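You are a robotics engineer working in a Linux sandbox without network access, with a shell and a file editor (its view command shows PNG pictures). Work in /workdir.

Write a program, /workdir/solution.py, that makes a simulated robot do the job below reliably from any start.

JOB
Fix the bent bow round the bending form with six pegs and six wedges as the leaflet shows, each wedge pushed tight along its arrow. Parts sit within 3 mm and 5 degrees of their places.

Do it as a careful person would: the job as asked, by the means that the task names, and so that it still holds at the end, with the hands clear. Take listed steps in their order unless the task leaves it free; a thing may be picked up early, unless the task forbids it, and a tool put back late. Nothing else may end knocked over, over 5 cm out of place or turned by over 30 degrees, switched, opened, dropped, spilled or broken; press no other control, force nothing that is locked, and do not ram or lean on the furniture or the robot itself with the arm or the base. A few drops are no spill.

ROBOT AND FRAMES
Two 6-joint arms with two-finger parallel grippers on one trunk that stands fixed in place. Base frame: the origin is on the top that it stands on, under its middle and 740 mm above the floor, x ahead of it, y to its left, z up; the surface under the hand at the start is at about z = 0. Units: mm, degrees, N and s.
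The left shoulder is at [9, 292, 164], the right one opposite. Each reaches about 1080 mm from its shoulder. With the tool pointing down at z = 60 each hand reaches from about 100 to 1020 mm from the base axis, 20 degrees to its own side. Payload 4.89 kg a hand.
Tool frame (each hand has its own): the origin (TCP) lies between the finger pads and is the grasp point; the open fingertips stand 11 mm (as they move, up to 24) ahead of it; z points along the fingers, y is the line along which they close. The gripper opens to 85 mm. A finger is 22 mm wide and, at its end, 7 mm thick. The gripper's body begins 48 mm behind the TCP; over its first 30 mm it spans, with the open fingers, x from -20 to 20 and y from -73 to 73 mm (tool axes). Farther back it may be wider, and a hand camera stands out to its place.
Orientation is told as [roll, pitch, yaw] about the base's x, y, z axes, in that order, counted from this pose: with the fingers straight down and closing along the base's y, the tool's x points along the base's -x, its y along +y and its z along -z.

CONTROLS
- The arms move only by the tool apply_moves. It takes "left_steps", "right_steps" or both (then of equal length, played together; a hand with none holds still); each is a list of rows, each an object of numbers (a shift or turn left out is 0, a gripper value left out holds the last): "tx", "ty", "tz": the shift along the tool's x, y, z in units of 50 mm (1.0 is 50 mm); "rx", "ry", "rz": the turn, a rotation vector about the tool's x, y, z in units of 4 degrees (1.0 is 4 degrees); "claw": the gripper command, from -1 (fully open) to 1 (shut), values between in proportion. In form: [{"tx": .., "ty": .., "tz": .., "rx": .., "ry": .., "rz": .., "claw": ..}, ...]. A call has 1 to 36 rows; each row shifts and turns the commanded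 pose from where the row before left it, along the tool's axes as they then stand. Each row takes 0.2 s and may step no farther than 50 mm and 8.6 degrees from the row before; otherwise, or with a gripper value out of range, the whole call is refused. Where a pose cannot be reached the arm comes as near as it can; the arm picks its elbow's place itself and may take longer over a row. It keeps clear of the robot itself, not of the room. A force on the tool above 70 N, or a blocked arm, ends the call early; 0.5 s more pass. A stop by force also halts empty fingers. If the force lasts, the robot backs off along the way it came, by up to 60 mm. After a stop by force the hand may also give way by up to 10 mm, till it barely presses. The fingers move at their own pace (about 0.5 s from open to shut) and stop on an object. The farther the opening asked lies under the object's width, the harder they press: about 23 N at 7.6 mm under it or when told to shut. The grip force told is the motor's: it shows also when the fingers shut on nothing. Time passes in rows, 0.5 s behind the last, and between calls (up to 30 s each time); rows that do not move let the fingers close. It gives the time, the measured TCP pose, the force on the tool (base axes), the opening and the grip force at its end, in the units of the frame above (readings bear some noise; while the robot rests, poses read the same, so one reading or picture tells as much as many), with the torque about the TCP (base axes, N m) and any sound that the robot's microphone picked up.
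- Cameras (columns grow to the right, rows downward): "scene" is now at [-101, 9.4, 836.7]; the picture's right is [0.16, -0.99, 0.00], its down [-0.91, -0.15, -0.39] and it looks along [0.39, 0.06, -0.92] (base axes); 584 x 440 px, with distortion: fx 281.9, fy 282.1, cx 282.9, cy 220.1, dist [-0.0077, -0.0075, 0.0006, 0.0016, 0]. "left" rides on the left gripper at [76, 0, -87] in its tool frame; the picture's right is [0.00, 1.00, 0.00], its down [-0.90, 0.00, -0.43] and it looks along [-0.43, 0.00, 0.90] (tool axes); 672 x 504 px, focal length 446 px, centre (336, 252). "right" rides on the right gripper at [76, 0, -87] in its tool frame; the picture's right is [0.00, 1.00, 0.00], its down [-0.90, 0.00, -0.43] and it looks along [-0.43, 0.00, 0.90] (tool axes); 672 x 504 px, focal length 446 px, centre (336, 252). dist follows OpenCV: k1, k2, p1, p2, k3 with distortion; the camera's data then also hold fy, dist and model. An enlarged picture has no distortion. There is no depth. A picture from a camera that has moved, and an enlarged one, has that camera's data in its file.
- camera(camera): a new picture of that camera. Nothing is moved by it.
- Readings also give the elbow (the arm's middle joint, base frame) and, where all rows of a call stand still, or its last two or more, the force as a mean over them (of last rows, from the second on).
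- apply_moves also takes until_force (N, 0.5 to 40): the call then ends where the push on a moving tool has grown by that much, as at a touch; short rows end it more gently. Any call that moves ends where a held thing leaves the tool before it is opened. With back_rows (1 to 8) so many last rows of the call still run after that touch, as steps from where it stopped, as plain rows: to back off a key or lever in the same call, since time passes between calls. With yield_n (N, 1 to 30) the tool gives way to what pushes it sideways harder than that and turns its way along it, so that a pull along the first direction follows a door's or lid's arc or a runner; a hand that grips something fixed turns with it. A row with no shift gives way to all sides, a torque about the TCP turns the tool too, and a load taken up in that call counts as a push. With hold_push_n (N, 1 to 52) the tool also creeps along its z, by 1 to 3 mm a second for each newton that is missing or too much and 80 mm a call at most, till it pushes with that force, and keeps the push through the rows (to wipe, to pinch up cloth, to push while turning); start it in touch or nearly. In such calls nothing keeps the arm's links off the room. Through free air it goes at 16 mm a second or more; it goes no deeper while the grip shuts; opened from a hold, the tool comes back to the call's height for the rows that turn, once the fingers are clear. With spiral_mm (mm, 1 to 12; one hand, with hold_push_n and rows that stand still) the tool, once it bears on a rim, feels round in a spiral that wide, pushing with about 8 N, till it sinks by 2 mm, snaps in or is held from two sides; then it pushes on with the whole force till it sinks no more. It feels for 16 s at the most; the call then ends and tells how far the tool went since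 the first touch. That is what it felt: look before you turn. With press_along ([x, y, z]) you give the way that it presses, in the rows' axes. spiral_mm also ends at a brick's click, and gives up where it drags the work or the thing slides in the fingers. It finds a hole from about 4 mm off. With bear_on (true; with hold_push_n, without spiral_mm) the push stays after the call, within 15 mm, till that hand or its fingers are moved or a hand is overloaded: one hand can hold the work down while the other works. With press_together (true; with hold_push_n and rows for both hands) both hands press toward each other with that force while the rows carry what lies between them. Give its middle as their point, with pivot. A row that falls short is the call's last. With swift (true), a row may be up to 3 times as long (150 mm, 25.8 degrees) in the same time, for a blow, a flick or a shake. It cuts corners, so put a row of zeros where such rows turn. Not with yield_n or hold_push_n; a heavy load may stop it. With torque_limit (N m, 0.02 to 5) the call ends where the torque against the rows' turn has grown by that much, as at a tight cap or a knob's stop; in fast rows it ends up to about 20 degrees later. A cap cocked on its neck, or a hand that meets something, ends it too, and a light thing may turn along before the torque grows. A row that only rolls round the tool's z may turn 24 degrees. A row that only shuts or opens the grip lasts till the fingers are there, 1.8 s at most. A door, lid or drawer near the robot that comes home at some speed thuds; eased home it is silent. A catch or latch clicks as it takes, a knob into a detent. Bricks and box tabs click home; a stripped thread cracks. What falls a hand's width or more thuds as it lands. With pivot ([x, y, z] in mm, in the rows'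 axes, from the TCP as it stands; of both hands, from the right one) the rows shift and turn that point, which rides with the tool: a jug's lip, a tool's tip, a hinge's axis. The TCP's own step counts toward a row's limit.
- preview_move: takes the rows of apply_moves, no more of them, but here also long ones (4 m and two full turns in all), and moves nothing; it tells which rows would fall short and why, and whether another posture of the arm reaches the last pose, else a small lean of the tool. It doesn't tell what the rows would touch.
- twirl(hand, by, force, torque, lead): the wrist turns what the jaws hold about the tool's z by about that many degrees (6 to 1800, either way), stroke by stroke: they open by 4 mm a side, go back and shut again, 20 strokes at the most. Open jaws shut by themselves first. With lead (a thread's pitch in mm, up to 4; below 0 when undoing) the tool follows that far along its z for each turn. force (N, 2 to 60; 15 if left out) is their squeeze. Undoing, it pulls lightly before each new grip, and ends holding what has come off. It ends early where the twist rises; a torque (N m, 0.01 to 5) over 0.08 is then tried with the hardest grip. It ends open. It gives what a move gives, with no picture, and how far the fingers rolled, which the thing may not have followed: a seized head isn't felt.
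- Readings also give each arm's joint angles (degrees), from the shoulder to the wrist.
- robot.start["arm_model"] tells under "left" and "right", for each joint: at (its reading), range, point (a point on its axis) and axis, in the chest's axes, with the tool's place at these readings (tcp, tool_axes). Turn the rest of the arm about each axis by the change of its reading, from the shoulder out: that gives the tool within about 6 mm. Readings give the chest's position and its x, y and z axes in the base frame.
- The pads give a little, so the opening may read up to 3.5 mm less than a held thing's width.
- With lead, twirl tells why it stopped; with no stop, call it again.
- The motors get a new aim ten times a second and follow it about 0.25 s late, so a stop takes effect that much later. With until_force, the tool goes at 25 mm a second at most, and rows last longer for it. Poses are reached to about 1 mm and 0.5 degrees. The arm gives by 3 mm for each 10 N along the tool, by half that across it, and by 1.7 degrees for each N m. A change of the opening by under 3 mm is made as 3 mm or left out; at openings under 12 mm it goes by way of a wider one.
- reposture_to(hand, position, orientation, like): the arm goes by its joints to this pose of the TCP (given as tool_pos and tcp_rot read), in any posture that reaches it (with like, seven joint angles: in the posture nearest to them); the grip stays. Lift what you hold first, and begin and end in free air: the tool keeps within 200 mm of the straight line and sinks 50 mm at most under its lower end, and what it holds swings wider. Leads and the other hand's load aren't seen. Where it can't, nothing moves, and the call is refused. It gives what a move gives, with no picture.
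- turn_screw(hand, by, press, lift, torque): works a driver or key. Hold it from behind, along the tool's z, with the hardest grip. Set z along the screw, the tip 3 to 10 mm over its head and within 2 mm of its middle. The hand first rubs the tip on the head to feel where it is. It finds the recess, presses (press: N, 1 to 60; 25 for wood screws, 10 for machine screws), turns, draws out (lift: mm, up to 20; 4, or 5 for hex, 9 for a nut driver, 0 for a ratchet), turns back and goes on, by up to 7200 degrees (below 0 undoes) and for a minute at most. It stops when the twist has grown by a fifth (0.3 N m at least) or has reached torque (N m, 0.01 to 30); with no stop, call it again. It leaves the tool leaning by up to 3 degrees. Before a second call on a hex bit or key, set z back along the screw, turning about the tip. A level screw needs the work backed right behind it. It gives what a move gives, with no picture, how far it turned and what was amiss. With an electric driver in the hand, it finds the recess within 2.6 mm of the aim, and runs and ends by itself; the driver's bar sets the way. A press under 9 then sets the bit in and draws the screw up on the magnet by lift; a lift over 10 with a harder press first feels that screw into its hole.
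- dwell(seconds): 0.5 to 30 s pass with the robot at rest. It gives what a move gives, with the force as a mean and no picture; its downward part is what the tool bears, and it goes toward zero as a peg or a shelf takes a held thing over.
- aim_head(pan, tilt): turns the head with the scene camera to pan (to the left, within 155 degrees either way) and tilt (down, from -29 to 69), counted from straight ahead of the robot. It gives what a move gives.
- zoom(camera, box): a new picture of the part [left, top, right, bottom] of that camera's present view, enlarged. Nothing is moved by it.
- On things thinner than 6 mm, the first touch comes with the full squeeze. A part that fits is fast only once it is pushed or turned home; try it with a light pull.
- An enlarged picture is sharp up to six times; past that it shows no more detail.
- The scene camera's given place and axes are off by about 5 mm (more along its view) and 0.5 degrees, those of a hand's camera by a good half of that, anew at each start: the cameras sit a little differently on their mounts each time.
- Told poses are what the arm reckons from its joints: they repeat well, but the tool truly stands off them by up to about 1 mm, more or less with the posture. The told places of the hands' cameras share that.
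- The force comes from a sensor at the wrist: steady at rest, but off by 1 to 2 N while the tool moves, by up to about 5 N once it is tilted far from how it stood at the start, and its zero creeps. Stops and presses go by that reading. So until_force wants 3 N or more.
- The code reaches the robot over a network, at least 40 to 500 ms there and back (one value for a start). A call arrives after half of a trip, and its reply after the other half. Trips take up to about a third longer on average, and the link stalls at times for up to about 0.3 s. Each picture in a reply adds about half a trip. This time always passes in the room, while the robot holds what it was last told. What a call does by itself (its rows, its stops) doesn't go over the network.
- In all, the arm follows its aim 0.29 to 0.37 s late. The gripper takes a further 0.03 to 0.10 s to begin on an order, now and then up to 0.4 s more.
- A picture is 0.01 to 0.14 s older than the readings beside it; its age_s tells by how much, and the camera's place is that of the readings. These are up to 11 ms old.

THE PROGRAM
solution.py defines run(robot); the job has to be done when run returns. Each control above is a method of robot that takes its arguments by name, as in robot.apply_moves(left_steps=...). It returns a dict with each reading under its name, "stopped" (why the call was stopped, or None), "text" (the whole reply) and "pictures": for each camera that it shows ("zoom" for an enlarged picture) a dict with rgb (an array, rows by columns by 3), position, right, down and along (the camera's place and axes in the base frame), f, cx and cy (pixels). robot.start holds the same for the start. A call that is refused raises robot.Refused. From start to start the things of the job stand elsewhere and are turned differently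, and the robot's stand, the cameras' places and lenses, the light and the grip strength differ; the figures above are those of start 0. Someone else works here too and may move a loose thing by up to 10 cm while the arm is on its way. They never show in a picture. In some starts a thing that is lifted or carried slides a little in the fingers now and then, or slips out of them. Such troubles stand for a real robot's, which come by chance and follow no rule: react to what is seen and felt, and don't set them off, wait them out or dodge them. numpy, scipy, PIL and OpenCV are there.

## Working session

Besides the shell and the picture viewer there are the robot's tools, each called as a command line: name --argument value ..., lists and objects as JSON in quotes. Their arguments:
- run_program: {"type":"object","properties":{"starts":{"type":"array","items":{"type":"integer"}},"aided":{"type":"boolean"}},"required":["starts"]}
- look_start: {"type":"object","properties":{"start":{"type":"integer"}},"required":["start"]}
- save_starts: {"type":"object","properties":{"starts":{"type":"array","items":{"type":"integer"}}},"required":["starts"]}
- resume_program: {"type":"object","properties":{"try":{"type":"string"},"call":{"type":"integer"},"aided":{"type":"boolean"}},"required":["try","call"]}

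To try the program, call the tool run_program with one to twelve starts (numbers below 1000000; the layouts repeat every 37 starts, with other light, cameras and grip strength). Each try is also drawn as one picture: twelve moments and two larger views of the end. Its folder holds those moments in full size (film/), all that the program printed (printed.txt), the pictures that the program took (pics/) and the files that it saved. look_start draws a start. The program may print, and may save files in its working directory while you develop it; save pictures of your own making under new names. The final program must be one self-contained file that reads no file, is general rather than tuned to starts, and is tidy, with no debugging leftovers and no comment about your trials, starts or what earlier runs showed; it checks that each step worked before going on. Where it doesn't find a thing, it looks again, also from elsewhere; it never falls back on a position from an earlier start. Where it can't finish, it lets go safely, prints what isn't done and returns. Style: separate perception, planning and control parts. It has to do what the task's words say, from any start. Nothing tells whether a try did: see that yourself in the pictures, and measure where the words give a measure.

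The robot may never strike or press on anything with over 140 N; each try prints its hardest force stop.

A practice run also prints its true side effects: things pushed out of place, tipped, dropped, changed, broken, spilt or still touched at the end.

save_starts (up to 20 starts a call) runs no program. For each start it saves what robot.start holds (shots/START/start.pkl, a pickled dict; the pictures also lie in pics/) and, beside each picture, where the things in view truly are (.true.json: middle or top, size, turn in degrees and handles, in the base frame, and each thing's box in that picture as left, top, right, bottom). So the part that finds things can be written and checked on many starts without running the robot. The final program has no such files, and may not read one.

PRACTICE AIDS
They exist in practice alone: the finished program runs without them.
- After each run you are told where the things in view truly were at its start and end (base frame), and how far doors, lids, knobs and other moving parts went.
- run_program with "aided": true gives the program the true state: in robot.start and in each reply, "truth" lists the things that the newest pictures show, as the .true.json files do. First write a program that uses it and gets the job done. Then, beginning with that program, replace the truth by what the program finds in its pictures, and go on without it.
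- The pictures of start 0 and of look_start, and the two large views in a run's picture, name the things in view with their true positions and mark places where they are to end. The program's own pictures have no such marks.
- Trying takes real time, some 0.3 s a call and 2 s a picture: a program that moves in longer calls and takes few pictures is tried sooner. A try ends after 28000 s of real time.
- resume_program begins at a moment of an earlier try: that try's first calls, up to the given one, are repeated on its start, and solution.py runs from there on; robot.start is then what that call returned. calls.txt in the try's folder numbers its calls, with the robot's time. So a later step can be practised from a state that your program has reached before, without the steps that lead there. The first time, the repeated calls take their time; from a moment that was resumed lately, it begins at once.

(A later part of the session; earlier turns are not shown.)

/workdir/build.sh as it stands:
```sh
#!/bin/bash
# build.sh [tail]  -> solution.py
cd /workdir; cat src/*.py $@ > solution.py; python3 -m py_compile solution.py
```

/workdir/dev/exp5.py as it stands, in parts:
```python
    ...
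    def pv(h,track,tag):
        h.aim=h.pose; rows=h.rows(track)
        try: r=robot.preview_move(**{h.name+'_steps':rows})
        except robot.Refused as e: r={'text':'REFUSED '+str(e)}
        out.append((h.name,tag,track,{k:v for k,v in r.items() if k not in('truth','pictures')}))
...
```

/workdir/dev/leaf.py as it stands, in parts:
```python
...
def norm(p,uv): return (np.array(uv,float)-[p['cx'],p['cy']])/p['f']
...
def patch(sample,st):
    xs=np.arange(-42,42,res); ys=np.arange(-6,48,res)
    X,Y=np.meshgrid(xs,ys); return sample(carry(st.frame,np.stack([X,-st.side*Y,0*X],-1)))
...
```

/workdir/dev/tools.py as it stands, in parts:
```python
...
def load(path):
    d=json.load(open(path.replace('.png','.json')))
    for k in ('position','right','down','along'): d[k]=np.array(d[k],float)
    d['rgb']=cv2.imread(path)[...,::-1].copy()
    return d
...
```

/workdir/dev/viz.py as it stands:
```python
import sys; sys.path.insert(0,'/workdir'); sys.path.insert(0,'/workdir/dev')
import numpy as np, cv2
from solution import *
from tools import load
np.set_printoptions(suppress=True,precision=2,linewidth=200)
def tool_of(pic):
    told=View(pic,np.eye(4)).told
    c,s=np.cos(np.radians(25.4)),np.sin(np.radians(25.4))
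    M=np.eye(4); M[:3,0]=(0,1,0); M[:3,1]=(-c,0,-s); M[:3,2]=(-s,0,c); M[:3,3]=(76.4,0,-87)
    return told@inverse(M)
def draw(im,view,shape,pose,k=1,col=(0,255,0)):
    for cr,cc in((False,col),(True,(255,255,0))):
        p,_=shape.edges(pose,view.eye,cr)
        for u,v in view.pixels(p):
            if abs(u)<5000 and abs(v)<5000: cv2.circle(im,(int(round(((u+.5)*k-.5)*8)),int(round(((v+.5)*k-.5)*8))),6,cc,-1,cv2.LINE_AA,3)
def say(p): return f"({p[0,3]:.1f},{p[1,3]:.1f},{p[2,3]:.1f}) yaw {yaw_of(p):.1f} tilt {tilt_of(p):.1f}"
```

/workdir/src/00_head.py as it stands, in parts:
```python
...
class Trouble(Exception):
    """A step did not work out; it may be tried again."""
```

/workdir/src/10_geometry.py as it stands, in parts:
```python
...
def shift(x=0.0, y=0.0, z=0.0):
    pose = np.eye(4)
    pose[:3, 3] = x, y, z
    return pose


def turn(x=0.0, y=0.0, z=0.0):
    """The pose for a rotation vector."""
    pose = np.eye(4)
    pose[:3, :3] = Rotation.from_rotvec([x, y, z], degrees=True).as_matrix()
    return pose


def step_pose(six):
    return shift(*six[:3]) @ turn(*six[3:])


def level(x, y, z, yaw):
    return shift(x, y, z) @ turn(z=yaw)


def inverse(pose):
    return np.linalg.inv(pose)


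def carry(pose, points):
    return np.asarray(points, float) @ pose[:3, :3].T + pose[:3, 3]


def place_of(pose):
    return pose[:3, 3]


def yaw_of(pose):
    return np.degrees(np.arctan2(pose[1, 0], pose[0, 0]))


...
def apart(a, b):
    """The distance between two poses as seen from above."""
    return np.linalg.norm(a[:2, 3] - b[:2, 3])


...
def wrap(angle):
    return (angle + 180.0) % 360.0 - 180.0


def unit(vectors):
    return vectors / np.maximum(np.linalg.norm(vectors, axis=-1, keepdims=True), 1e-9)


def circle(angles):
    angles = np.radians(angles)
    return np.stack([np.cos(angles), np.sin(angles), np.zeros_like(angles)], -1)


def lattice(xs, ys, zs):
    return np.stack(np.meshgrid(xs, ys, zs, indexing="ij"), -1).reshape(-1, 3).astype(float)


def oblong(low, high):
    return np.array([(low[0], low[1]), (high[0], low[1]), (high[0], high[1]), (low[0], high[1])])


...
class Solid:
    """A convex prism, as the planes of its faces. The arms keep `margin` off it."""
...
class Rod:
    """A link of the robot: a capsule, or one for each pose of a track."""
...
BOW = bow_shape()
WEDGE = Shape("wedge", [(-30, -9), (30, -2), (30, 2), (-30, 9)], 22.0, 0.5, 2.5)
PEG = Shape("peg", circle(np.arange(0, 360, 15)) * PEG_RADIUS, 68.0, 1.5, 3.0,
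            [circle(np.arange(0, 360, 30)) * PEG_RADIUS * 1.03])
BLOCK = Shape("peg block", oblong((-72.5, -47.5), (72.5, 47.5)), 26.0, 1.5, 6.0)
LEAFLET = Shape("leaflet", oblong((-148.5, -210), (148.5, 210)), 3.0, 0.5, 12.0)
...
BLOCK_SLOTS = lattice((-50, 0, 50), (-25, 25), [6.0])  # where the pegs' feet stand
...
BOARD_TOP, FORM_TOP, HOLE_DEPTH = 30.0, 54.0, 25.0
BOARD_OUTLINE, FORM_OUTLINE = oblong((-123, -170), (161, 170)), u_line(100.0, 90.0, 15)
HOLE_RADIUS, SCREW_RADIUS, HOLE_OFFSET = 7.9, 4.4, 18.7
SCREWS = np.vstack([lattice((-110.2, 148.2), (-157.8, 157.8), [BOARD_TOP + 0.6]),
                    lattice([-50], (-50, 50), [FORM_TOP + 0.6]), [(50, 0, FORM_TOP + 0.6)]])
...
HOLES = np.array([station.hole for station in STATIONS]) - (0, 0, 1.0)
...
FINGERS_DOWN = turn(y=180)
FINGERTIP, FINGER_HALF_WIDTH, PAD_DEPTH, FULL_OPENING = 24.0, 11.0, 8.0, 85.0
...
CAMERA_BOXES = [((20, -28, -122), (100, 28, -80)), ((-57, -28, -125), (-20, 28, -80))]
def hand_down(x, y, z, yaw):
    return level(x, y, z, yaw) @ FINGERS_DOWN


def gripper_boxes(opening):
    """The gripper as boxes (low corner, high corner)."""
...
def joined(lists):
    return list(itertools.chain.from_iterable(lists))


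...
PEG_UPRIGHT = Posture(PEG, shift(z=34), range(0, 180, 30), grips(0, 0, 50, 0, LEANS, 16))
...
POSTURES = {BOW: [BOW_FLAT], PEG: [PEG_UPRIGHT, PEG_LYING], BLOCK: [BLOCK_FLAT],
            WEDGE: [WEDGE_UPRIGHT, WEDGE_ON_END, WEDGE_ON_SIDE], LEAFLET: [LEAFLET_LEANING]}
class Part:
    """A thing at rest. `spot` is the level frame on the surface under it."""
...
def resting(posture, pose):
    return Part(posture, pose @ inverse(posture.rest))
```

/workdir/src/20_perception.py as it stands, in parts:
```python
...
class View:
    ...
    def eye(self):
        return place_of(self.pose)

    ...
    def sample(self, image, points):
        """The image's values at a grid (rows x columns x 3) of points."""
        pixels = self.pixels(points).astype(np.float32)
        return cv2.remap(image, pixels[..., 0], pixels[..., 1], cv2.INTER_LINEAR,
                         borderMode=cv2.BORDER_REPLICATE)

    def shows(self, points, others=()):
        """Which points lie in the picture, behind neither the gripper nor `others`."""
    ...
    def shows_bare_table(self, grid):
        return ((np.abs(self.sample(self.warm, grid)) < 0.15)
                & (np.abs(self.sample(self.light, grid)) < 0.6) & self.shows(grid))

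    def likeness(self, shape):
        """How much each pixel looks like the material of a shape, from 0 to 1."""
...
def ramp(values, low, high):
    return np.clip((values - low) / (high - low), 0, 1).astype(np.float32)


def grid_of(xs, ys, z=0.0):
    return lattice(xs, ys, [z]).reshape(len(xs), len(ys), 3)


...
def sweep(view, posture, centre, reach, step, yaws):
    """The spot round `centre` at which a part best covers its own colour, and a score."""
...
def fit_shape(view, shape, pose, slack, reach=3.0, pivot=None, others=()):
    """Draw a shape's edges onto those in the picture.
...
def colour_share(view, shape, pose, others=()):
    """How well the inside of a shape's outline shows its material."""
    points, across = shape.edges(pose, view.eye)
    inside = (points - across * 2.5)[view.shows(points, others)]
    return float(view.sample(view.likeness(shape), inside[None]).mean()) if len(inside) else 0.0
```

```bash
cd /workdir && cat > src/22_board.py <<'E'
# ---- the board, and the cameras' mounts

def find_board(view, centre, reach, yaws):
    """The board's pose from the pattern of its six dark holes, or None."""
    step, rim = 1.5, 160
    offsets = np.arange(-reach - rim, reach + rim, step)
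    grid = grid_of(centre[0] + offsets, centre[1] + offsets, BOARD_TOP)
    light = view.sample(view.light, grid)
    dark = ndimage.gaussian_filter(light, 11 / step) - ndimage.gaussian_filter(light, 4 / step)
    dark = np.where(view.shows(grid), np.clip(dark, -0.2, 0.3), 0)
    edge = round(rim / step)
    span = len(offsets) - 2 * edge
    best, best_score = None, 0.75
    for yaw in yaws:
        corners = np.round(carry(turn(z=yaw), HOLES)[:, :2] / step).astype(int) + edge
        score = sum(dark[i:i + span, j:j + span] for i, j in corners)
        i, j = np.unravel_index(score.argmax(), score.shape)
        if score[i, j] > best_score:
            best, best_score = level(*grid[i + edge, j + edge, :2], 0, yaw), score[i, j]
    return best


def find_disc(view, image, centre, radius, reach):
    """The middle of a level disc that is darker than its surround, or None."""
    step, rim = 0.5, radius + 4
    offsets = np.arange(-reach - rim, reach + rim + 0.1, step)
    grid = grid_of(offsets, offsets) + centre
    half = int(rim / step)
    distance = np.hypot(*np.mgrid[-half:half + 1, -half:half + 1]) * step
    pattern = (distance > radius).astype(np.float32)
    match = cv2.matchTemplate(view.sample(image, grid), pattern, cv2.TM_CCOEFF_NORMED)
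    i, j = np.unravel_index(match.argmax(), match.shape)
    centre, spokes = grid[i + half, j + half], circle(np.arange(0, 360, 10))
    if match.max() < 0.6 or not view.shows(centre + spokes * (radius + 3)).all():
        return None
    radii = radius + np.arange(-2.5, 2.5, 0.1)
    terms = np.c_[spokes[:, :2], np.ones(len(spokes))]
    for _ in range(2):
        profiles = view.sample(image, centre + spokes[:, None] * radii[:, None])
        found = radii[ndimage.gaussian_filter1d(profiles, 3, axis=1, order=1).argmax(1)]
        ring = least_squares(lambda x: terms @ x - found, [0, 0, radius],
                             loss="soft_l1", f_scale=0.2)
        centre = centre + (*ring.x[:2], 0)
    return centre if np.median(np.abs(ring.fun)) < 0.3 else None


def find_hole(view, centre, reach):
    return find_disc(view, view.tone.sum(2), centre, HOLE_RADIUS, reach)


def board_marks(view, board, reach):
    """The holes and screws that a view shows: their board points and pixels."""
    marks = [(point, find_hole(view, carry(board, point), reach)) for point in HOLES]
    marks += [(point, find_disc(view, view.warm, carry(board, point), SCREW_RADIUS, reach))
              for point in SCREWS]
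    marks = [mark for mark in marks if mark[1] is not None]
    points, seen_at = np.reshape(marks, (-1, 2, 3)).transpose(1, 0, 2)
    return points, view.pixels(seen_at)


def calibrate(views, board, board_known=False):
    """A camera's true mount and the board's pose, from views of the board."""
    yaws = yaw_of(board) + np.arange(-3, 3.1, 1.0)
    guesses = [find_board(view, place_of(board), 35, yaws) for view in views]
    guesses = [board if guess is None else guess for guess in guesses]
    firmness = np.r_[[0.1] * 3, [1.0] * 3, [100.0 * board_known] * 3]
    unknown = np.zeros(9)

    def unpack(x):
        return step_pose(x[:6]), board @ level(x[6], x[7], 0, x[8])

    for reach in (7, 3):
        marks = [board_marks(*pair, reach) for pair in zip(views, guesses)]
        if sum(len(points) >= 4 for points, _ in marks) <= len(views) / 2:
            raise Trouble("too few of the board's holes and screws were seen")

        def misses(x):
            mount, pose = unpack(x)
            errors = [(view.pixels(carry(pose, points), view.told @ mount) - pixels).ravel()
                      for view, (points, pixels) in zip(views, marks)]
            return np.concatenate(errors + [x * firmness])

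        solution = least_squares(misses, unknown, loss="soft_l1", f_scale=0.7)
        unknown = solution.x
        mount, found = unpack(unknown)
        guesses = [found] * len(views)
        for view in views:
            view.pose = view.told @ mount
    if np.median(np.abs(solution.fun)) > 1.0:
        raise Trouble("the views of the board do not agree")
    return mount, found


def board_in_view(view, board):
    """The board's pose as this one view has it."""
    points, pixels = board_marks(view, board, 3)
    if len(points) < 4:
        return board

    def misses(x):
        return (view.pixels(carry(board @ level(x[0], x[1], 0, x[2]), points)) - pixels).ravel()

    x = least_squares(misses, np.zeros(3), loss="soft_l1", f_scale=0.5).x
    return board @ level(x[0], x[1], 0, x[2])


def find_table(view, board):
    """The table top's low and high corner in the board's frame."""
    xs, ys = np.arange(-800, 900, 10), np.arange(-1100, 1100, 10)
    bare = view.shows_bare_table(carry(board, grid_of(xs, ys)))
    bare = ndimage.binary_opening(bare, np.ones((5, 5)))
    xs, ys = xs[bare.sum(1) >= 20], ys[bare.sum(0) >= 20]
    if not len(xs) or not len(ys):
        raise Trouble("the table top was not found")
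    return np.array([xs[0], ys[0]]) - 10, np.array([xs[-1], ys[-1]]) + 10


E
cat > src/24_bench.py <<'E'
# ---- what stands where

class Bench:
    """The table with the board, the things that lie about and those in their places."""

    def __init__(self, board, table):
        self.table = table
        self.loose, self.fitted = [], {}
        self.set_board(board)

    def set_board(self, board):
        self.board = board
        far, wide = self.table[1][0], 3000
        self.top = Solid(board, oblong((-wide, -wide), (wide, wide)), -wide, 0)
        self.wall = Solid(board, oblong((far, -wide), (wide, wide)), 0, wide, margin=5)
        self.fixture = [Solid(board, BOARD_OUTLINE, 0, BOARD_TOP),
                        Solid(board, FORM_OUTLINE, 0, FORM_TOP)]

    def all_of(self, shape):
        return [part for part in self.loose if part.shape is shape]

    def forget(self, *parts):
        self.loose = [part for part in self.loose if part not in parts]

    def note(self, part):
        """Enter a part, in place of an older sighting of it."""
        reach = 18 if part.shape in (PEG, WEDGE) else np.inf
        self.forget(*(old for old in self.all_of(part.shape) if apart(old.spot, part.spot) < reach))
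        self.loose.append(part)

    def room(self):
        """The table, the wall and the leaflet with the space behind it."""
        return [self.top, self.wall] + [
            Solid(leaflet.pose, LEAFLET.pieces[0], -300, LEAFLET.height / 2, margin=5)
            for leaflet in self.all_of(LEAFLET)]

    def things(self, but=None):
        return self.fixture + joined(
            part.solids for part in self.loose + list(self.fitted.values())
            if part is not but and part.shape is not LEAFLET)

    def on_table(self, points):
        local = carry(inverse(self.board), points)[..., :2]
        return ((local > self.table[0]) & (local < self.table[1])).all(-1)

    def grounded(self, points):
        """The points, moved onto the surface that a thing would rest on there."""
        points = np.array(points, float) * (1, 1, 0)
        heights = [solid.top * (solid.distance(points + (0, 0, 1)) < 0)
                   for solid in self.fixture + joined(block.solids for block in self.all_of(BLOCK))]
        points[..., 2] = np.max(heights, axis=0)
        return points

    def spots(self, step):
        """A grid over the table top, in the board's frame."""
        low, high = self.table
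        return carry(self.board, grid_of(np.arange(low[0], high[0], step),
                                         np.arange(low[1], high[1], step)))


# ---- finding the loose things

Search = namedtuple("Search", "blur least reach step yaw_step")
Search.__doc__ = """How a shape is searched for: as a patch of its colour that is at
`least` so strong after a `blur`, and then within `reach` of the patch."""
SEARCHES = {WEDGE: Search(7, 0.25, 20, 4, 12), PEG: Search(7, 0.4, 28, 4, 12),
            BLOCK: Search(25, 0.35, 40, 8, 10), BOW: Search(60, 0.02, 130, 10, 8),
            LEAFLET: Search(70, 0.4, 130, 13, 6)}


def refit(view, part, others, reach=3.0):
    """A resting part fitted anew, and how sure that is, from 0 to 1."""
    size = np.abs(part.shape.points[:, 0]).max()
    spin = 0 if part.posture is PEG_UPRIGHT else np.degrees(reach / size)
    fit = fit_shape(view, part.shape, part.pose, (reach, reach, 0, 0, 0, spin), reach,
                    others=others)
    colour = colour_share(view, part.shape, fit.pose, others)
    sure = fit.support * ramp(colour, 0.0, 0.5) * ramp(fit.seen, 0.2, 0.5)
    return resting(part.posture, fit.pose), float(sure)


def identify(view, shape, centre, others, postures=None):
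    """The part that rests near `centre`, in its likeliest posture, and how sure that is."""
    search, found = SEARCHES[shape], [(None, 0.0)]
    for posture in postures or POSTURES[shape]:
        yaws = np.arange(0, 360 / len(posture.alike), search.yaw_step)
        if posture is PEG_UPRIGHT:
            yaws = [0]
        elif shape is LEAFLET:
            yaws = np.arange(-30, 31, search.yaw_step)
        spot, score = sweep(view, posture, centre, search.reach, search.step, yaws)
        if score > 0.12:
            spot, _ = sweep(view, posture, place_of(spot), search.step, search.step / 3,
                            yaw_of(spot) + np.linspace(-1, 1, 7) * search.yaw_step)
            found.append(refit(view, Part(posture, spot), others, max(3.0, search.step / 2)))
    return max(found, key=lambda pair: pair[1])


def find_parts(view, bench, shape):
    """The loose parts of a shape that a view shows, pegs in their block aside."""
    search, step = SEARCHES[shape], 4.0
    others = bench.room()[2:] * (shape is not LEAFLET) + bench.fixture + joined(
        part.solids for part in bench.loose + list(bench.fitted.values())
        if (part not in bench.loose or part.shape is not shape or in_block(part))
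        and part.shape is not LEAFLET and (shape is not BLOCK or not in_block(part)))
    ground = bench.grounded(bench.spots(step))
    middles = ground + (0, 0, POSTURES[shape][-1].rest[2, 3])
    cover = view.sample(view.likeness(shape), middles) * view.shows(middles, others)
    if shape not in (PEG, WEDGE):
        cover *= bench.fixture[0].distance(ground * (1, 1, 0) + (0, 0, 1)) > 25
    cover = ndimage.gaussian_filter(cover, search.blur / step)
    peaks = (cover > search.least) & (
        cover == ndimage.maximum_filter(cover, round(2 * search.reach / step)))
    found = []
    for centre in ground[peaks][np.argsort(-cover[peaks])][:12]:
        part, sure = identify(view, shape, centre, others)
        if sure > 0.55 and all(apart(part.spot, other.spot) > 18 for other in found):
            found.append(part)
    return found


def in_block(part):
    return part.posture is PEG_UPRIGHT and abs(part.spot[2, 3] - BLOCK_SLOTS[0, 2]) < 1


def pegs_in(view, block):
    """The pegs that stand in the block."""
    fits = [refit(view, Part(PEG_UPRIGHT, block.spot @ shift(*slot)), block.solids, 2.0)
            for slot in BLOCK_SLOTS]
    return [peg for peg, sure in fits if sure > 0.4]


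E
cat > src/30_planning.py <<'E'
# =============================================================================
# Planning: the arms' reach, clear routes and choices of grip
# =============================================================================

TRUNK = [Rod((-25, 0, 0), (-25, 0, 900), 32), Rod((-25, 0, -40), (-25, 0, 30), 50)]
MOST_TWIST = 172.0


class Arm:
    """One arm's geometry. All of its methods take tool poses, one or a stack."""

    def __init__(self, model, chest):
        base, shoulder, _, elbow, wrist, bend, centre = np.array(model["point"]) + chest
        across = np.array(model["axis"][1])
        self.base, self.side = base, np.sign(base[1])
        self.shoulder_offset = abs((shoulder - base) @ across)
        self.wrist_offset = abs((centre - base) @ across)
        self.upper_arm = np.linalg.norm(np.cross(elbow - shoulder, across))
        self.forearm = np.linalg.norm(np.cross(wrist - elbow, across))
        self.wrist_link = np.linalg.norm(centre - bend)
        self.hand = np.linalg.norm(model["tcp"] + chest - centre)

    def posture(self, tools):
        """Whether poses are in reach, the hand's turn, and where the joints are."""
        centre = tools[..., :3, 3] - self.hand * tools[..., :3, 2]
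        out = centre - self.base
        radius = np.hypot(out[..., 0], out[..., 1])
        heading = np.degrees(np.arctan2(out[..., 1], out[..., 0])
                             + self.side * np.arcsin(np.minimum(1, self.wrist_offset / radius)))
        ahead, left = circle(heading), circle(heading + 90)
        link = unit(np.cross(tools[..., :3, 2], left))
        twist = np.degrees(np.arctan2(-(link * tools[..., :3, 1]).sum(-1),
                                      -(link * tools[..., :3, 0]).sum(-1)))
        bend = centre - self.wrist_link * link
        forward, up = ((bend - self.base) * ahead).sum(-1), bend[..., 2] - self.base[2]
        span = np.hypot(forward, up)
        rise = np.arctan2(up, forward) + np.arccos(np.clip(
            (self.upper_arm ** 2 + span ** 2 - self.forearm ** 2) / (2 * self.upper_arm * span),
            -1, 1))
        upper = self.upper_arm * (np.cos(rise)[..., None] * ahead
                                  + np.sin(rise)[..., None] * (0, 0, 1))
        inward = -self.side * left
        shoulder = self.base + self.shoulder_offset * inward
        reached = ((radius > self.wrist_offset + 25) & (np.abs(twist) < MOST_TWIST)
                   & (span > 150) & (span < self.upper_arm + self.forearm - 15))
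        return reached, heading + twist, (shoulder, shoulder + upper, self.base + upper,
                                          bend - self.wrist_offset * inward, bend, centre)

    def links(self, tools):
        """The arm as rods, from its base out."""
        joints = self.posture(tools)[2]
        base = np.broadcast_to(self.base, joints[0].shape)
        chain = (base * (1, 1, 0), base, *joints, tools[..., :3, 3] - 100 * tools[..., :3, 2])
        return [Rod(*ends, radius) for *ends, radius
                in zip(chain, chain[1:], (76, 70, 60, 62, 48, 46, 46, 44))]

    def as_obstacles(self, tool):
        return self.links(tool) + [Solid(tool, oblong((-57, -73), (100, 73)), -125, FINGERTIP)]

    def coordinates(self, tool):
        """A pose as place, lean and yaw, the yaw counted on the way the wrist turns."""
        axis = np.cross((0, 0, -1.0), tool[:3, 2])
        lean = unit(axis) * np.degrees(np.arctan2(np.linalg.norm(axis), -tool[2, 2]))
        yaw = yaw_of(inverse(turn(*lean)) @ tool @ FINGERS_DOWN)
        wound = self.posture(tool)[1]
        return np.r_[place_of(tool), lean[:2], wound + wrap(yaw - wound)]


def track_through(stops, pace, turn_pace):
    """The poses on straight lines between stops, which are given as coordinates."""
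    rows = []
    for a, b in zip(stops, stops[1:]):
        turning = np.linalg.norm((b - a)[3:5]) + abs(b[5] - a[5])
        count = np.ceil(max(np.linalg.norm((b - a)[:3]) / pace, turning / turn_pace, 1))
        rows.extend(np.linspace(a, b, int(count) + 1)[1:])
    rows, track = np.array(rows), np.tile(np.eye(4), (len(rows), 1, 1))
    lean = Rotation.from_rotvec(rows[:, [3, 4, 5]] * (1, 1, 0), degrees=True)
    yaw = Rotation.from_rotvec(rows[:, [3, 4, 5]] * (0, 0, 1), degrees=True)
    track[:, :3, :3], track[:, :3, 3] = (lean * yaw).as_matrix(), rows[:, :3]
    return track @ FINGERS_DOWN


def hand_points(opening, load=None):
    """Points on the hand, and on a part that it holds, in the tool frame."""
    clouds = [] if load is None else [carry(load.pose, load.shape.sparse)]
    for low, high in gripper_boxes(opening) + CAMERA_BOXES:
        spacing = 8 if low[2] > -20 else 22
        points = lattice(*(np.linspace(a, b, int(np.ceil((b - a) / spacing)) + 1)
                           for a, b in zip(low, high)))
        clouds.append(points[(np.isclose(points, low) | np.isclose(points, high)).sum(1) >= 2])
    return np.vstack(clouds)


def clearance(arm, tools, body, obstacles):
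    """For each pose, how far the hand and arm stay from the obstacles and each other."""
    links = arm.links(tools)
    points = body @ tools[:, :3, :3].transpose(0, 2, 1) + tools[:, None, :3, 3]
    shares = np.linspace(0, 1, 5)[:, None, None]
    beads = np.concatenate([rod.start + shares * (rod.end - rod.start) for rod in links[2:]])
    points = np.concatenate([beads.transpose(1, 0, 2), points], axis=1)
    radii = np.r_[np.repeat([rod.radius for rod in links[2:]], len(shares)), np.zeros(len(body))]
    beyond_forearm = slice(3 * len(shares), None)
    gaps = np.full(points.shape[:2], np.inf)
    for rod in links[:3]:
        gaps[:, beyond_forearm] = np.minimum(gaps[:, beyond_forearm],
                                             rod.distance(points[:, beyond_forearm]))
    for obstacle in obstacles:
        low = points[..., 2] - radii < obstacle.top + 30
        gaps[low] = np.minimum(gaps[low], obstacle.distance(points[low]) - obstacle.margin)
    return np.where(arm.posture(tools)[0], (gaps - radii).min(1), -np.inf)


def detours(arm, start, goal):
    """Lists of stops that lead from one pose to another, the likeliest first."""
    a, b = arm.coordinates(start), arm.coordinates(goal)
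    yield [a, b]
    heights = [z for z in np.r_[max(a[2], b[2]), 130:400:45] if z >= max(a[2], b[2])]
    over = [[a, np.r_[a[:2], z, a[3:]], np.r_[b[:2], z, b[3:]], b] for z in heights]
    yield from over[:3]
    hubs = lattice(np.arange(120, 481, 90), arm.base[1] + np.arange(-720, 721, 90), heights[:5])
    lengths = sum(np.linalg.norm(hubs - end[:3], axis=1) for end in (a, b))
    for hub in hubs[np.argsort(lengths)][:40]:
        middle = np.r_[hub, (a[3:] + b[3:]) / 2]
        first, last = (np.r_[end[:2], hub[2], end[3:]] for end in (a, b))
        yield [a, first, middle, last, b]
        yield [a, np.r_[hub, a[3:]], np.r_[hub, b[3:]], b]
    yield from over[3:]


def clear_routes(arm, start, goal, body, obstacles):
    """Routes that keep well off the obstacles, or as far off as their ends do."""
    ends = np.array([start, goal])
    at_ends = np.nan_to_num(clearance(arm, ends, body, obstacles), neginf=0.0)
    tight = []
    for stops in detours(arm, start, goal):
        track = track_through(stops, 16, 6)
        if np.abs(np.diff(arm.posture(track)[1])).max(initial=0) > 90:
            continue
        away = np.linalg.norm(track[:, None, :3, 3] - ends[:, :3, 3], axis=2)
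        allowed = (at_ends - 1 + 0.2 * np.maximum(away - 60, 0)).min(1)
        gaps = clearance(arm, track, body, obstacles)
        if (gaps >= np.minimum(allowed, 14)).all():
            yield stops
        elif (gaps >= np.minimum(allowed, 4)).all():
            tight.append(stops)
    yield from tight


def way_out(tool):
    """The poses by which a hand leaves a grip: up, then back along the fingers."""
    lifted = shift(z=30) @ tool
    return [lifted, lifted @ shift(z=-55)]


def way_in(arm, tool):
    """The way out of a grip, backward, as a track."""
    stops = [arm.coordinates(pose) for pose in way_out(tool)[::-1] + [tool]]
    return np.concatenate([[way_out(tool)[-1]], track_through(stops, 15, 6)])


def rest_pose(arm):
    """Where a hand waits: off to its own side."""
    x, y, _ = arm.base + 380 * circle(arm.side * 75)
    return hand_down(x, y, 300, arm.side * 60)


def overlooks(arm, point, heights, obstacles):
    """Poses from which a hand's camera has a point in the middle of its view."""
    facing = np.degrees(np.arctan2(*(point - arm.base)[1::-1]))
    poses = np.array([hand_down(*(point - circle(facing + yaw) * back)[:2], z, facing + yaw)
                      for yaw in (0, 45, -45, 90, -90, 135, -135, 180) for z in heights
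                      for back in (0.15 * z, 0.45 * z)])
    return list(poses[clearance(arm, poses, hand_points(FULL_OPENING), obstacles) > 15])


E
cat > dev/t_pv.py <<'E'
from viz import *
import pickle,re
st=pickle.load(open('shots/25/start.pkl','rb'))
A={s:Arm(st['arm_model'][s],np.array(st['chest position'])) for s in('left','right')}
print(vars(A['left']))
out,Rp=pickle.load(open('runs/012_start25/pv.pkl','rb'))
body=hand_points(32); print(len(body))
for name,tag,track,r in out:
    m=re.search(r'\(row (\d+): (.*?);',r['text']); k=int(m.group(1))-1 if m else len(track)
    obs=TRUNK+(A['right'].as_obstacles(Rp) if name=='left' else [])
    c=clearance(A[name],np.array(track),body,obs)
    bad=np.nonzero(c<0)[0]; mine=bad[0] if len(bad) else len(track)
    if mine!=k: print(tag,mine-k,c[max(0,k-2):k+1],end=' | ')
E
./build.sh && python3 dev/t_pv.py
```

```text
{'base': array([ 60. , 420.1, 164.1]), 'side': np.float64(1.0), 'shoulder_offset': np.float64(138.00673999999998), 'wrist_offset': np.float64(133.94937000000004), 'upper_arm': np.float64(425.0504857335736), 'forearm': np.float64(392.0330164430135), 'wrist_link': np.float64(141.43369471239865), 'hand': np.float64(142.00056337916416)}
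300
(24, -150, (0, 0)) -8 [-inf -inf -inf] | (24, -150, (0, 30)) -10 [-inf -inf -inf] | (24, -150, (0, -30)) 4 [113.97  97.13  38.05] | (24, -150, (30, 0)) -9 [-inf -inf -inf] | (24, -150, (-30, 0)) -9 [-inf -inf -inf] | (24, -150, (0, 50)) -6 [-inf -inf -inf] | (24, -90, (0, 0)) -8 [-inf -inf -inf] | (24, -90, (0, 30)) -10 [-inf -inf -inf] | (24, -90, (0, -30)) 4 [126.72  97.13  38.05] | (24, -90, (30, 0)) -9 [-inf -inf -inf] | (24, -90, (-30, 0)) -9 [-inf -inf -inf] | (24, -90, (0, 50)) -4 [-inf -inf -inf] | (24, 0, (0, 0)) -7 [-inf -inf -inf] | (24, 0, (0, 30)) -9 [-inf -inf -inf] | (24, 0, (0, -30)) 4 [97.13 38.05] | (24, 0, (30, 0)) -9 [-inf -inf -inf] | (24, 0, (-30, 0)) -9 [-inf -inf -inf] | (24, 0, (0, 50)) -6 [-inf -inf -inf] | (24, 90, (0, 0)) -8 [-inf -inf -inf] | (24, 90, (0, 30)) -10 [-inf -inf -inf] | (24, 90, (0, -30)) 4 [118.64  97.13  38.05] | (24, 90, (30, 0)) -9 [-inf -inf -inf] | (24, 90, (-30, 0)) -9 [-inf -inf -inf] | (24, 90, (0, 50)) -4 [-inf -inf -inf] | (24, 140, (0, 0)) -8 [-inf -inf -inf] | (24, 140, (0, 30)) -10 [-inf -inf -inf] | (24, 140, (0, -30)) 4 [113.97  97.13  38.05] | (24, 140, (30, 0)) -3 [-inf -inf -inf] | (24, 140, (-30, 0)) -10 [-inf -inf -inf] | (24, 140, (0, 50)) -4 [-inf -inf -inf] | (100, -150, (0, 0)) -11 [-inf -inf -inf] | (100, -90, (0, 0)) -10 [-inf -inf -inf] | (100, 0, (0, 0)) -9 [-inf -inf -inf] | (100, 90, (0, 0)) -10 [-inf -inf -inf] | (100, 140, (0, 0)) -11 [-inf -inf -inf] | (180, -150, (0, 0)) 1 [28.75 14.78  0.51] | (180, -150, (0, 30)) -1 [  4.64  -6.73 -18.07] | (180, -150, (0, -30)) -11 [-inf -inf -inf] | (180, -150, (30, 0)) 2 [48.29 35.44 22.73] | (180, -150, (-30, 0)) -10 [-inf -inf -inf] | (180, -150, (0, 50)) -2 [ -6.05 -15.96 -25.55] | (180, -90, (0, 0)) 1 [24.88 12.59  0.23] | (180, -90, (0, 30)) -1 [  5.1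   -5.75 -16.47] | (180, -90, (0, -30)) -10 [-inf -inf -inf] | (180, -90, (30, 0)) 1 [34.6  22.03  9.59] | (180, -90, (-30, 0)) -8 [-inf -inf -inf] | (180, -90, (0, 50)) -1 [  4.62  -5.33 -15.05] | (180, 0, (0, 0)) 1 [31.43 21.3   5.15] | (180, 0, (0, 30)) -1 [ 10.03  -2.09 -14.35] | (180, 0, (0, -30)) -9 [-inf -inf -inf] | (180, 0, (30, 0)) 1 [44.56 29.02  9.76] | (180, 0, (-30, 0)) -11 [-inf -inf] | (180, 0, (0, 50)) -2 [ -5.53 -16.14 -26.6 ] | (180, 90, (0, 0)) 1 [24.88 12.59  0.23] | (180, 90, (0, 30)) -1 [  5.1   -5.75 -16.47] | (180, 90, (0, -30)) -10 [-inf -inf -inf] | (180, 90, (30, 0)) 1 [34.6  22.03  9.59] | (180, 90, (-30, 0)) -8 [-inf -inf -inf] | (180, 90, (0, 50)) -1 [  4.62  -5.33 -15.05] | (180, 140, (0, 0)) -1 [30.67  -inf  -inf] | (180, 140, (0, 30)) -1 [  5.4   -4.87 -15.1 ] | (180, 140, (0, -30)) -11 [-inf -inf -inf] | (180, 140, (30, 0)) 3 [92.98 88.48 84.37] | (180, 140, (-30, 0)) -9 [-inf -inf -inf] | (260, -150, (0, 0)) 1 [48.49 37.17 25.55] | (260, -90, (0, 0)) 1 [48.63 37.66 25.98] | (260, 0, (0, 0)) 1 [53.13 40.21 27.23] | (260, 90, (0, 0)) 1 [48.63 37.66 25.98] | (260, 140, (0, 0)) -1 [58.26  -inf  -inf] | ('mast', 24, 0, -100) -9 [-2.63 -5.69] | ('mast', 24, 90, 0) 1 [24.9  16.29  8.03] | ('mast', 24, 90, -100) -9 [11.57 11.1 ] | ('mast', 24, 180, -100) -9 [-2.63 -5.69] | ('mast', 24, -60, 0) 2 [26.26 17.93  9.76] | ('mast', 24, -60, -100) -4 [-inf -inf -inf] | ('mast', 120, 0, 0) -2 [ -5.31 -14.33 -21.41] | ('mast', 120, 0, -100) -1 [ 2.2  -0.86] | ('mast', 120, 90, 0) -1 [  3.73  -6.27 -16.27] | ('mast', 120, 180, 0) -2 [ -2.49 -11.72 -19.71] | ('mast', 120, 180, -100) -1 [ 2.2  -0.86] | ('mast', 120, -60, 0) -3 [ -9.08 -13.98 -18.77] | ('mast', 120, -60, -100) -4 [-12.66 -16.27 -22.74] | ('mast', 220, 0, 0) -4 [-21.41 -21.41 -14.33] | ('mast',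 220, 0, -100) -1 [ 2.2  -0.86] | ('mast', 220, 90, 0) -4 [-26.27 -27.73 -29.  ] | ('mast', 220, 180, 0) -4 [-19.71 -23.   -33.  ] | ('mast', 220, 180, -100) -1 [ 2.2  -0.86] | ('mast', 220, -60, 0) -5 [-18.77 -23.35 -33.  ] | ('mast', 220, -60, -100) -6 [-22.74 -22.73 -31.04] | ('base', 24, -200, 40) -12 [24.02 15.43  5.85] | ('base', 24, -200, 130) 2 [16.27 12.31  8.35] | ('base', 24, -140, 40) -13 [18.43  8.49 -1.45] | ('base', 24, -80, 40) -15 [  8.38  -1.32 -10.93] | ('base', 24, -20, 40) -12 [24.02 15.43  5.85] | ('base', 24, -20, 130) 2 [16.27 12.31  8.35] | ('base', 24, 40, 40) -13 [18.43  8.49 -1.45] | ('base', 24, 40, 130) -2 [ -0.96 -10.82 -20.64] | ('base', 120, -200, 40) -15 [ -3.61 -12.91 -21.95] | ('base', 120, -200, 130) 1 [19.69 10.16  0.75] | ('base', 120, -140, 40) -14 [  8.49  -1.45 -11.36] | ('base', 120, -140, 130) 1 [15.71  8.11  1.06] | ('base', 120, -80, 40) -16 [ 6.86 -1.68 -9.99] | ('base', 120, -80, 130) 1 [17.67 10.36  1.95] | ('base', 120, -20, 40) -15 [ -3.61 -12.91 -21.95] | ('base', 120, -20, 130) 1 [19.69 10.16  0.75] | ('base', 120, 40, 40) -14 [  8.49  -1.45 -11.36] | ('base', 120, 40, 130) -2 [ -1.59 -10.02 -17.95] | 
```

```bash
cd /workdir && python3 - <<'E'
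import re
s=open('src/30_planning.py').read()
s=s.replace('''        base, shoulder, _, elbow, wrist, bend, centre = np.array(model["point"]) + chest
        across = np.array(model["axis"][1])
''','''        base, shoulder, _, elbow, wrist, bend, flange = np.array(model["point"]) + chest
        across, along = np.array(model["axis"])[[1, 6]]
''')
s=s.replace("abs((centre - base) @ across)","abs((bend - base) @ across)")
s=s.replace("np.linalg.norm(centre - bend)","np.linalg.norm(np.cross(flange - bend, along))")
s=s.replace('np.linalg.norm(model["tcp"] + chest - centre)','abs((model["tcp"] + chest - bend) @ along)')
s=s.replace("TRUNK = [Rod((-25, 0, 0), (-25, 0, 900), 32), Rod((-25, 0, -40), (-25, 0, 30), 50)]","TRUNK = [Rod((-40, 0, 0), (-100, 0, 900), 28), Rod((-30, 0, -40), (-30, 0, 50), 56)]")
s=s.replace("span > 150","span > 148")
open('src/30_planning.py','w').write(s)
E
./build.sh && python3 dev/t_pv.py
```

```text
{'base': array([ 60. , 420.1, 164.1]), 'side': np.float64(1.0), 'shoulder_offset': np.float64(138.00673999999998), 'wrist_offset': np.float64(133.99422000000004), 'upper_arm': np.float64(425.0504857335736), 'forearm': np.float64(392.0330164430135), 'wrist_link': np.float64(99.98249926095512), 'hand': np.float64(242.03648)}
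300
(24, -150, (0, 30)) 1 [26.26 15.87  5.8 ] | (24, -150, (-30, 0)) 1 [46.76 37.66 28.7 ] | (24, -150, (0, 50)) 1 [20.19 10.35  0.56] | (24, -90, (-30, 0)) 1 [46.76 37.66 28.7 ] | (24, -90, (0, 50)) 1 [29.7 19.7  9.7] | (24, 0, (0, 0)) 1 [46.59 37.51 28.65] | (24, 0, (0, 30)) -2 [ -1.49 -11.46 -21.11] | (24, 0, (-30, 0)) 1 [46.76 37.66 28.7 ] | (24, 90, (-30, 0)) 1 [46.76 37.66 28.7 ] | (24, 90, (0, 50)) 1 [29.7 19.7  9.7] | (24, 140, (0, 30)) 1 [23.55 13.84  4.2 ] | (24, 140, (30, 0)) -3 [-inf -inf -inf] | (24, 140, (0, 50)) 1 [29.7 19.7  9.7] | (100, -90, (0, 0)) 1 [32.54 20.    7.18] | (100, 90, (0, 0)) 1 [32.54 20.    7.18] | (100, 140, (0, 0)) 1 [30.13 17.56  4.71] | (180, -150, (0, 0)) 1 [28.8  14.84  0.58] | (180, -150, (0, -30)) -3 [-inf -inf -inf] | (180, -150, (30, 0)) 1 [29.81 18.3   6.78] | (180, -150, (0, 50)) -1 [  3.63  -5.78 -14.97] | (180, -90, (0, 0)) 1 [24.93 12.65  0.29] | (180, -90, (0, -30)) -2 [-inf -inf -inf] | (180, -90, (30, 0)) -1 [ 11.91  -0.19 -11.62] | (180, 0, (0, 0)) 1 [31.45 21.36  5.22] | (180, 0, (0, -30)) -1 [23.93  -inf  -inf] | (180, 0, (30, 0)) 1 [20.56 13.33  5.76] | (180, 0, (0, 50)) -1 [  5.61  -4.24 -13.96] | (180, 90, (0, 0)) 1 [24.93 12.65  0.29] | (180, 90, (0, -30)) -2 [-inf -inf -inf] | (180, 90, (30, 0)) -1 [ 11.91  -0.19 -11.62] | (180, 140, (0, 0)) -1 [30.71  -inf  -inf] | (180, 140, (0, -30)) -3 [-inf -inf -inf] | (180, 140, (30, 0)) -3 [-inf -inf -inf] | (180, 140, (0, 50)) 1 [19.49 10.38  1.47] | (260, -150, (0, 0)) 1 [48.55 37.23 16.44] | (260, -90, (0, 0)) 1 [48.68 37.72 16.44] | (260, 0, (0, 0)) 1 [53.19 40.27 16.44] | (260, 90, (0, 0)) 1 [48.68 37.72 16.44] | (260, 140, (0, 0)) -1 [58.31  -inf  -inf] | ('mast', 24, 0, 0) 2 [18.18 11.85  6.47] | ('mast', 24, 0, -100) -4 [-16.03 -19.98] | ('mast', 24, 180, 0) 2 [20.24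 13.66  7.97] | ('mast', 24, 180, -100) -4 [-16.03 -19.98] | ('mast', 24, -60, -100) 1 [6.57 4.83 2.17] | ('mast', 120, 0, 0) 1 [26.03 16.23  6.54] | ('mast', 120, 90, 0) 2 [33.39 23.41 13.43] | ('mast', 120, 180, 0) 1 [28.98 19.16  9.44] | ('mast', 220, -60, 0) -1 [ 4.42 -3.43 -9.15] | ('mast', 220, -60, -100) -2 [-0.01 -6.37 -9.83] | ('base', 24, -200, 40) 1 [25.08 15.43  5.85] | ('base', 24, -200, 130) 2 [29.31 19.69 10.16] | ('base', 24, -80, 40) -1 [  8.38  -1.32 -10.93] | ('base', 24, -20, 40) 1 [25.08 15.43  5.85] | ('base', 24, -20, 130) 2 [29.31 19.69 10.16] | ('base', 24, 40, 130) -2 [ -0.96 -10.82 -20.64] | ('base', 120, -200, 40) -2 [ -3.61 -12.91 -21.95] | ('base', 120, -200, 130) 1 [19.69 10.16  0.75] | ('base', 120, -140, 40) -1 [  8.49  -1.45 -11.36] | ('base', 120, -140, 130) 1 [15.71  8.11  1.06] | ('base', 120, -80, 40) -1 [ 6.86 -1.68 -9.99] | ('base', 120, -80, 130) 1 [17.67 10.33  1.92] | ('base', 120, -20, 40) -2 [ -3.61 -12.91 -21.95] | ('base', 120, -20, 130) 1 [19.69 10.16  0.75] | ('base', 120, 40, 40) -1 [  8.49  -1.45 -11.36] | ('base', 120, 40, 130) -2 [ -1.59 -10.02 -17.95] | 
```

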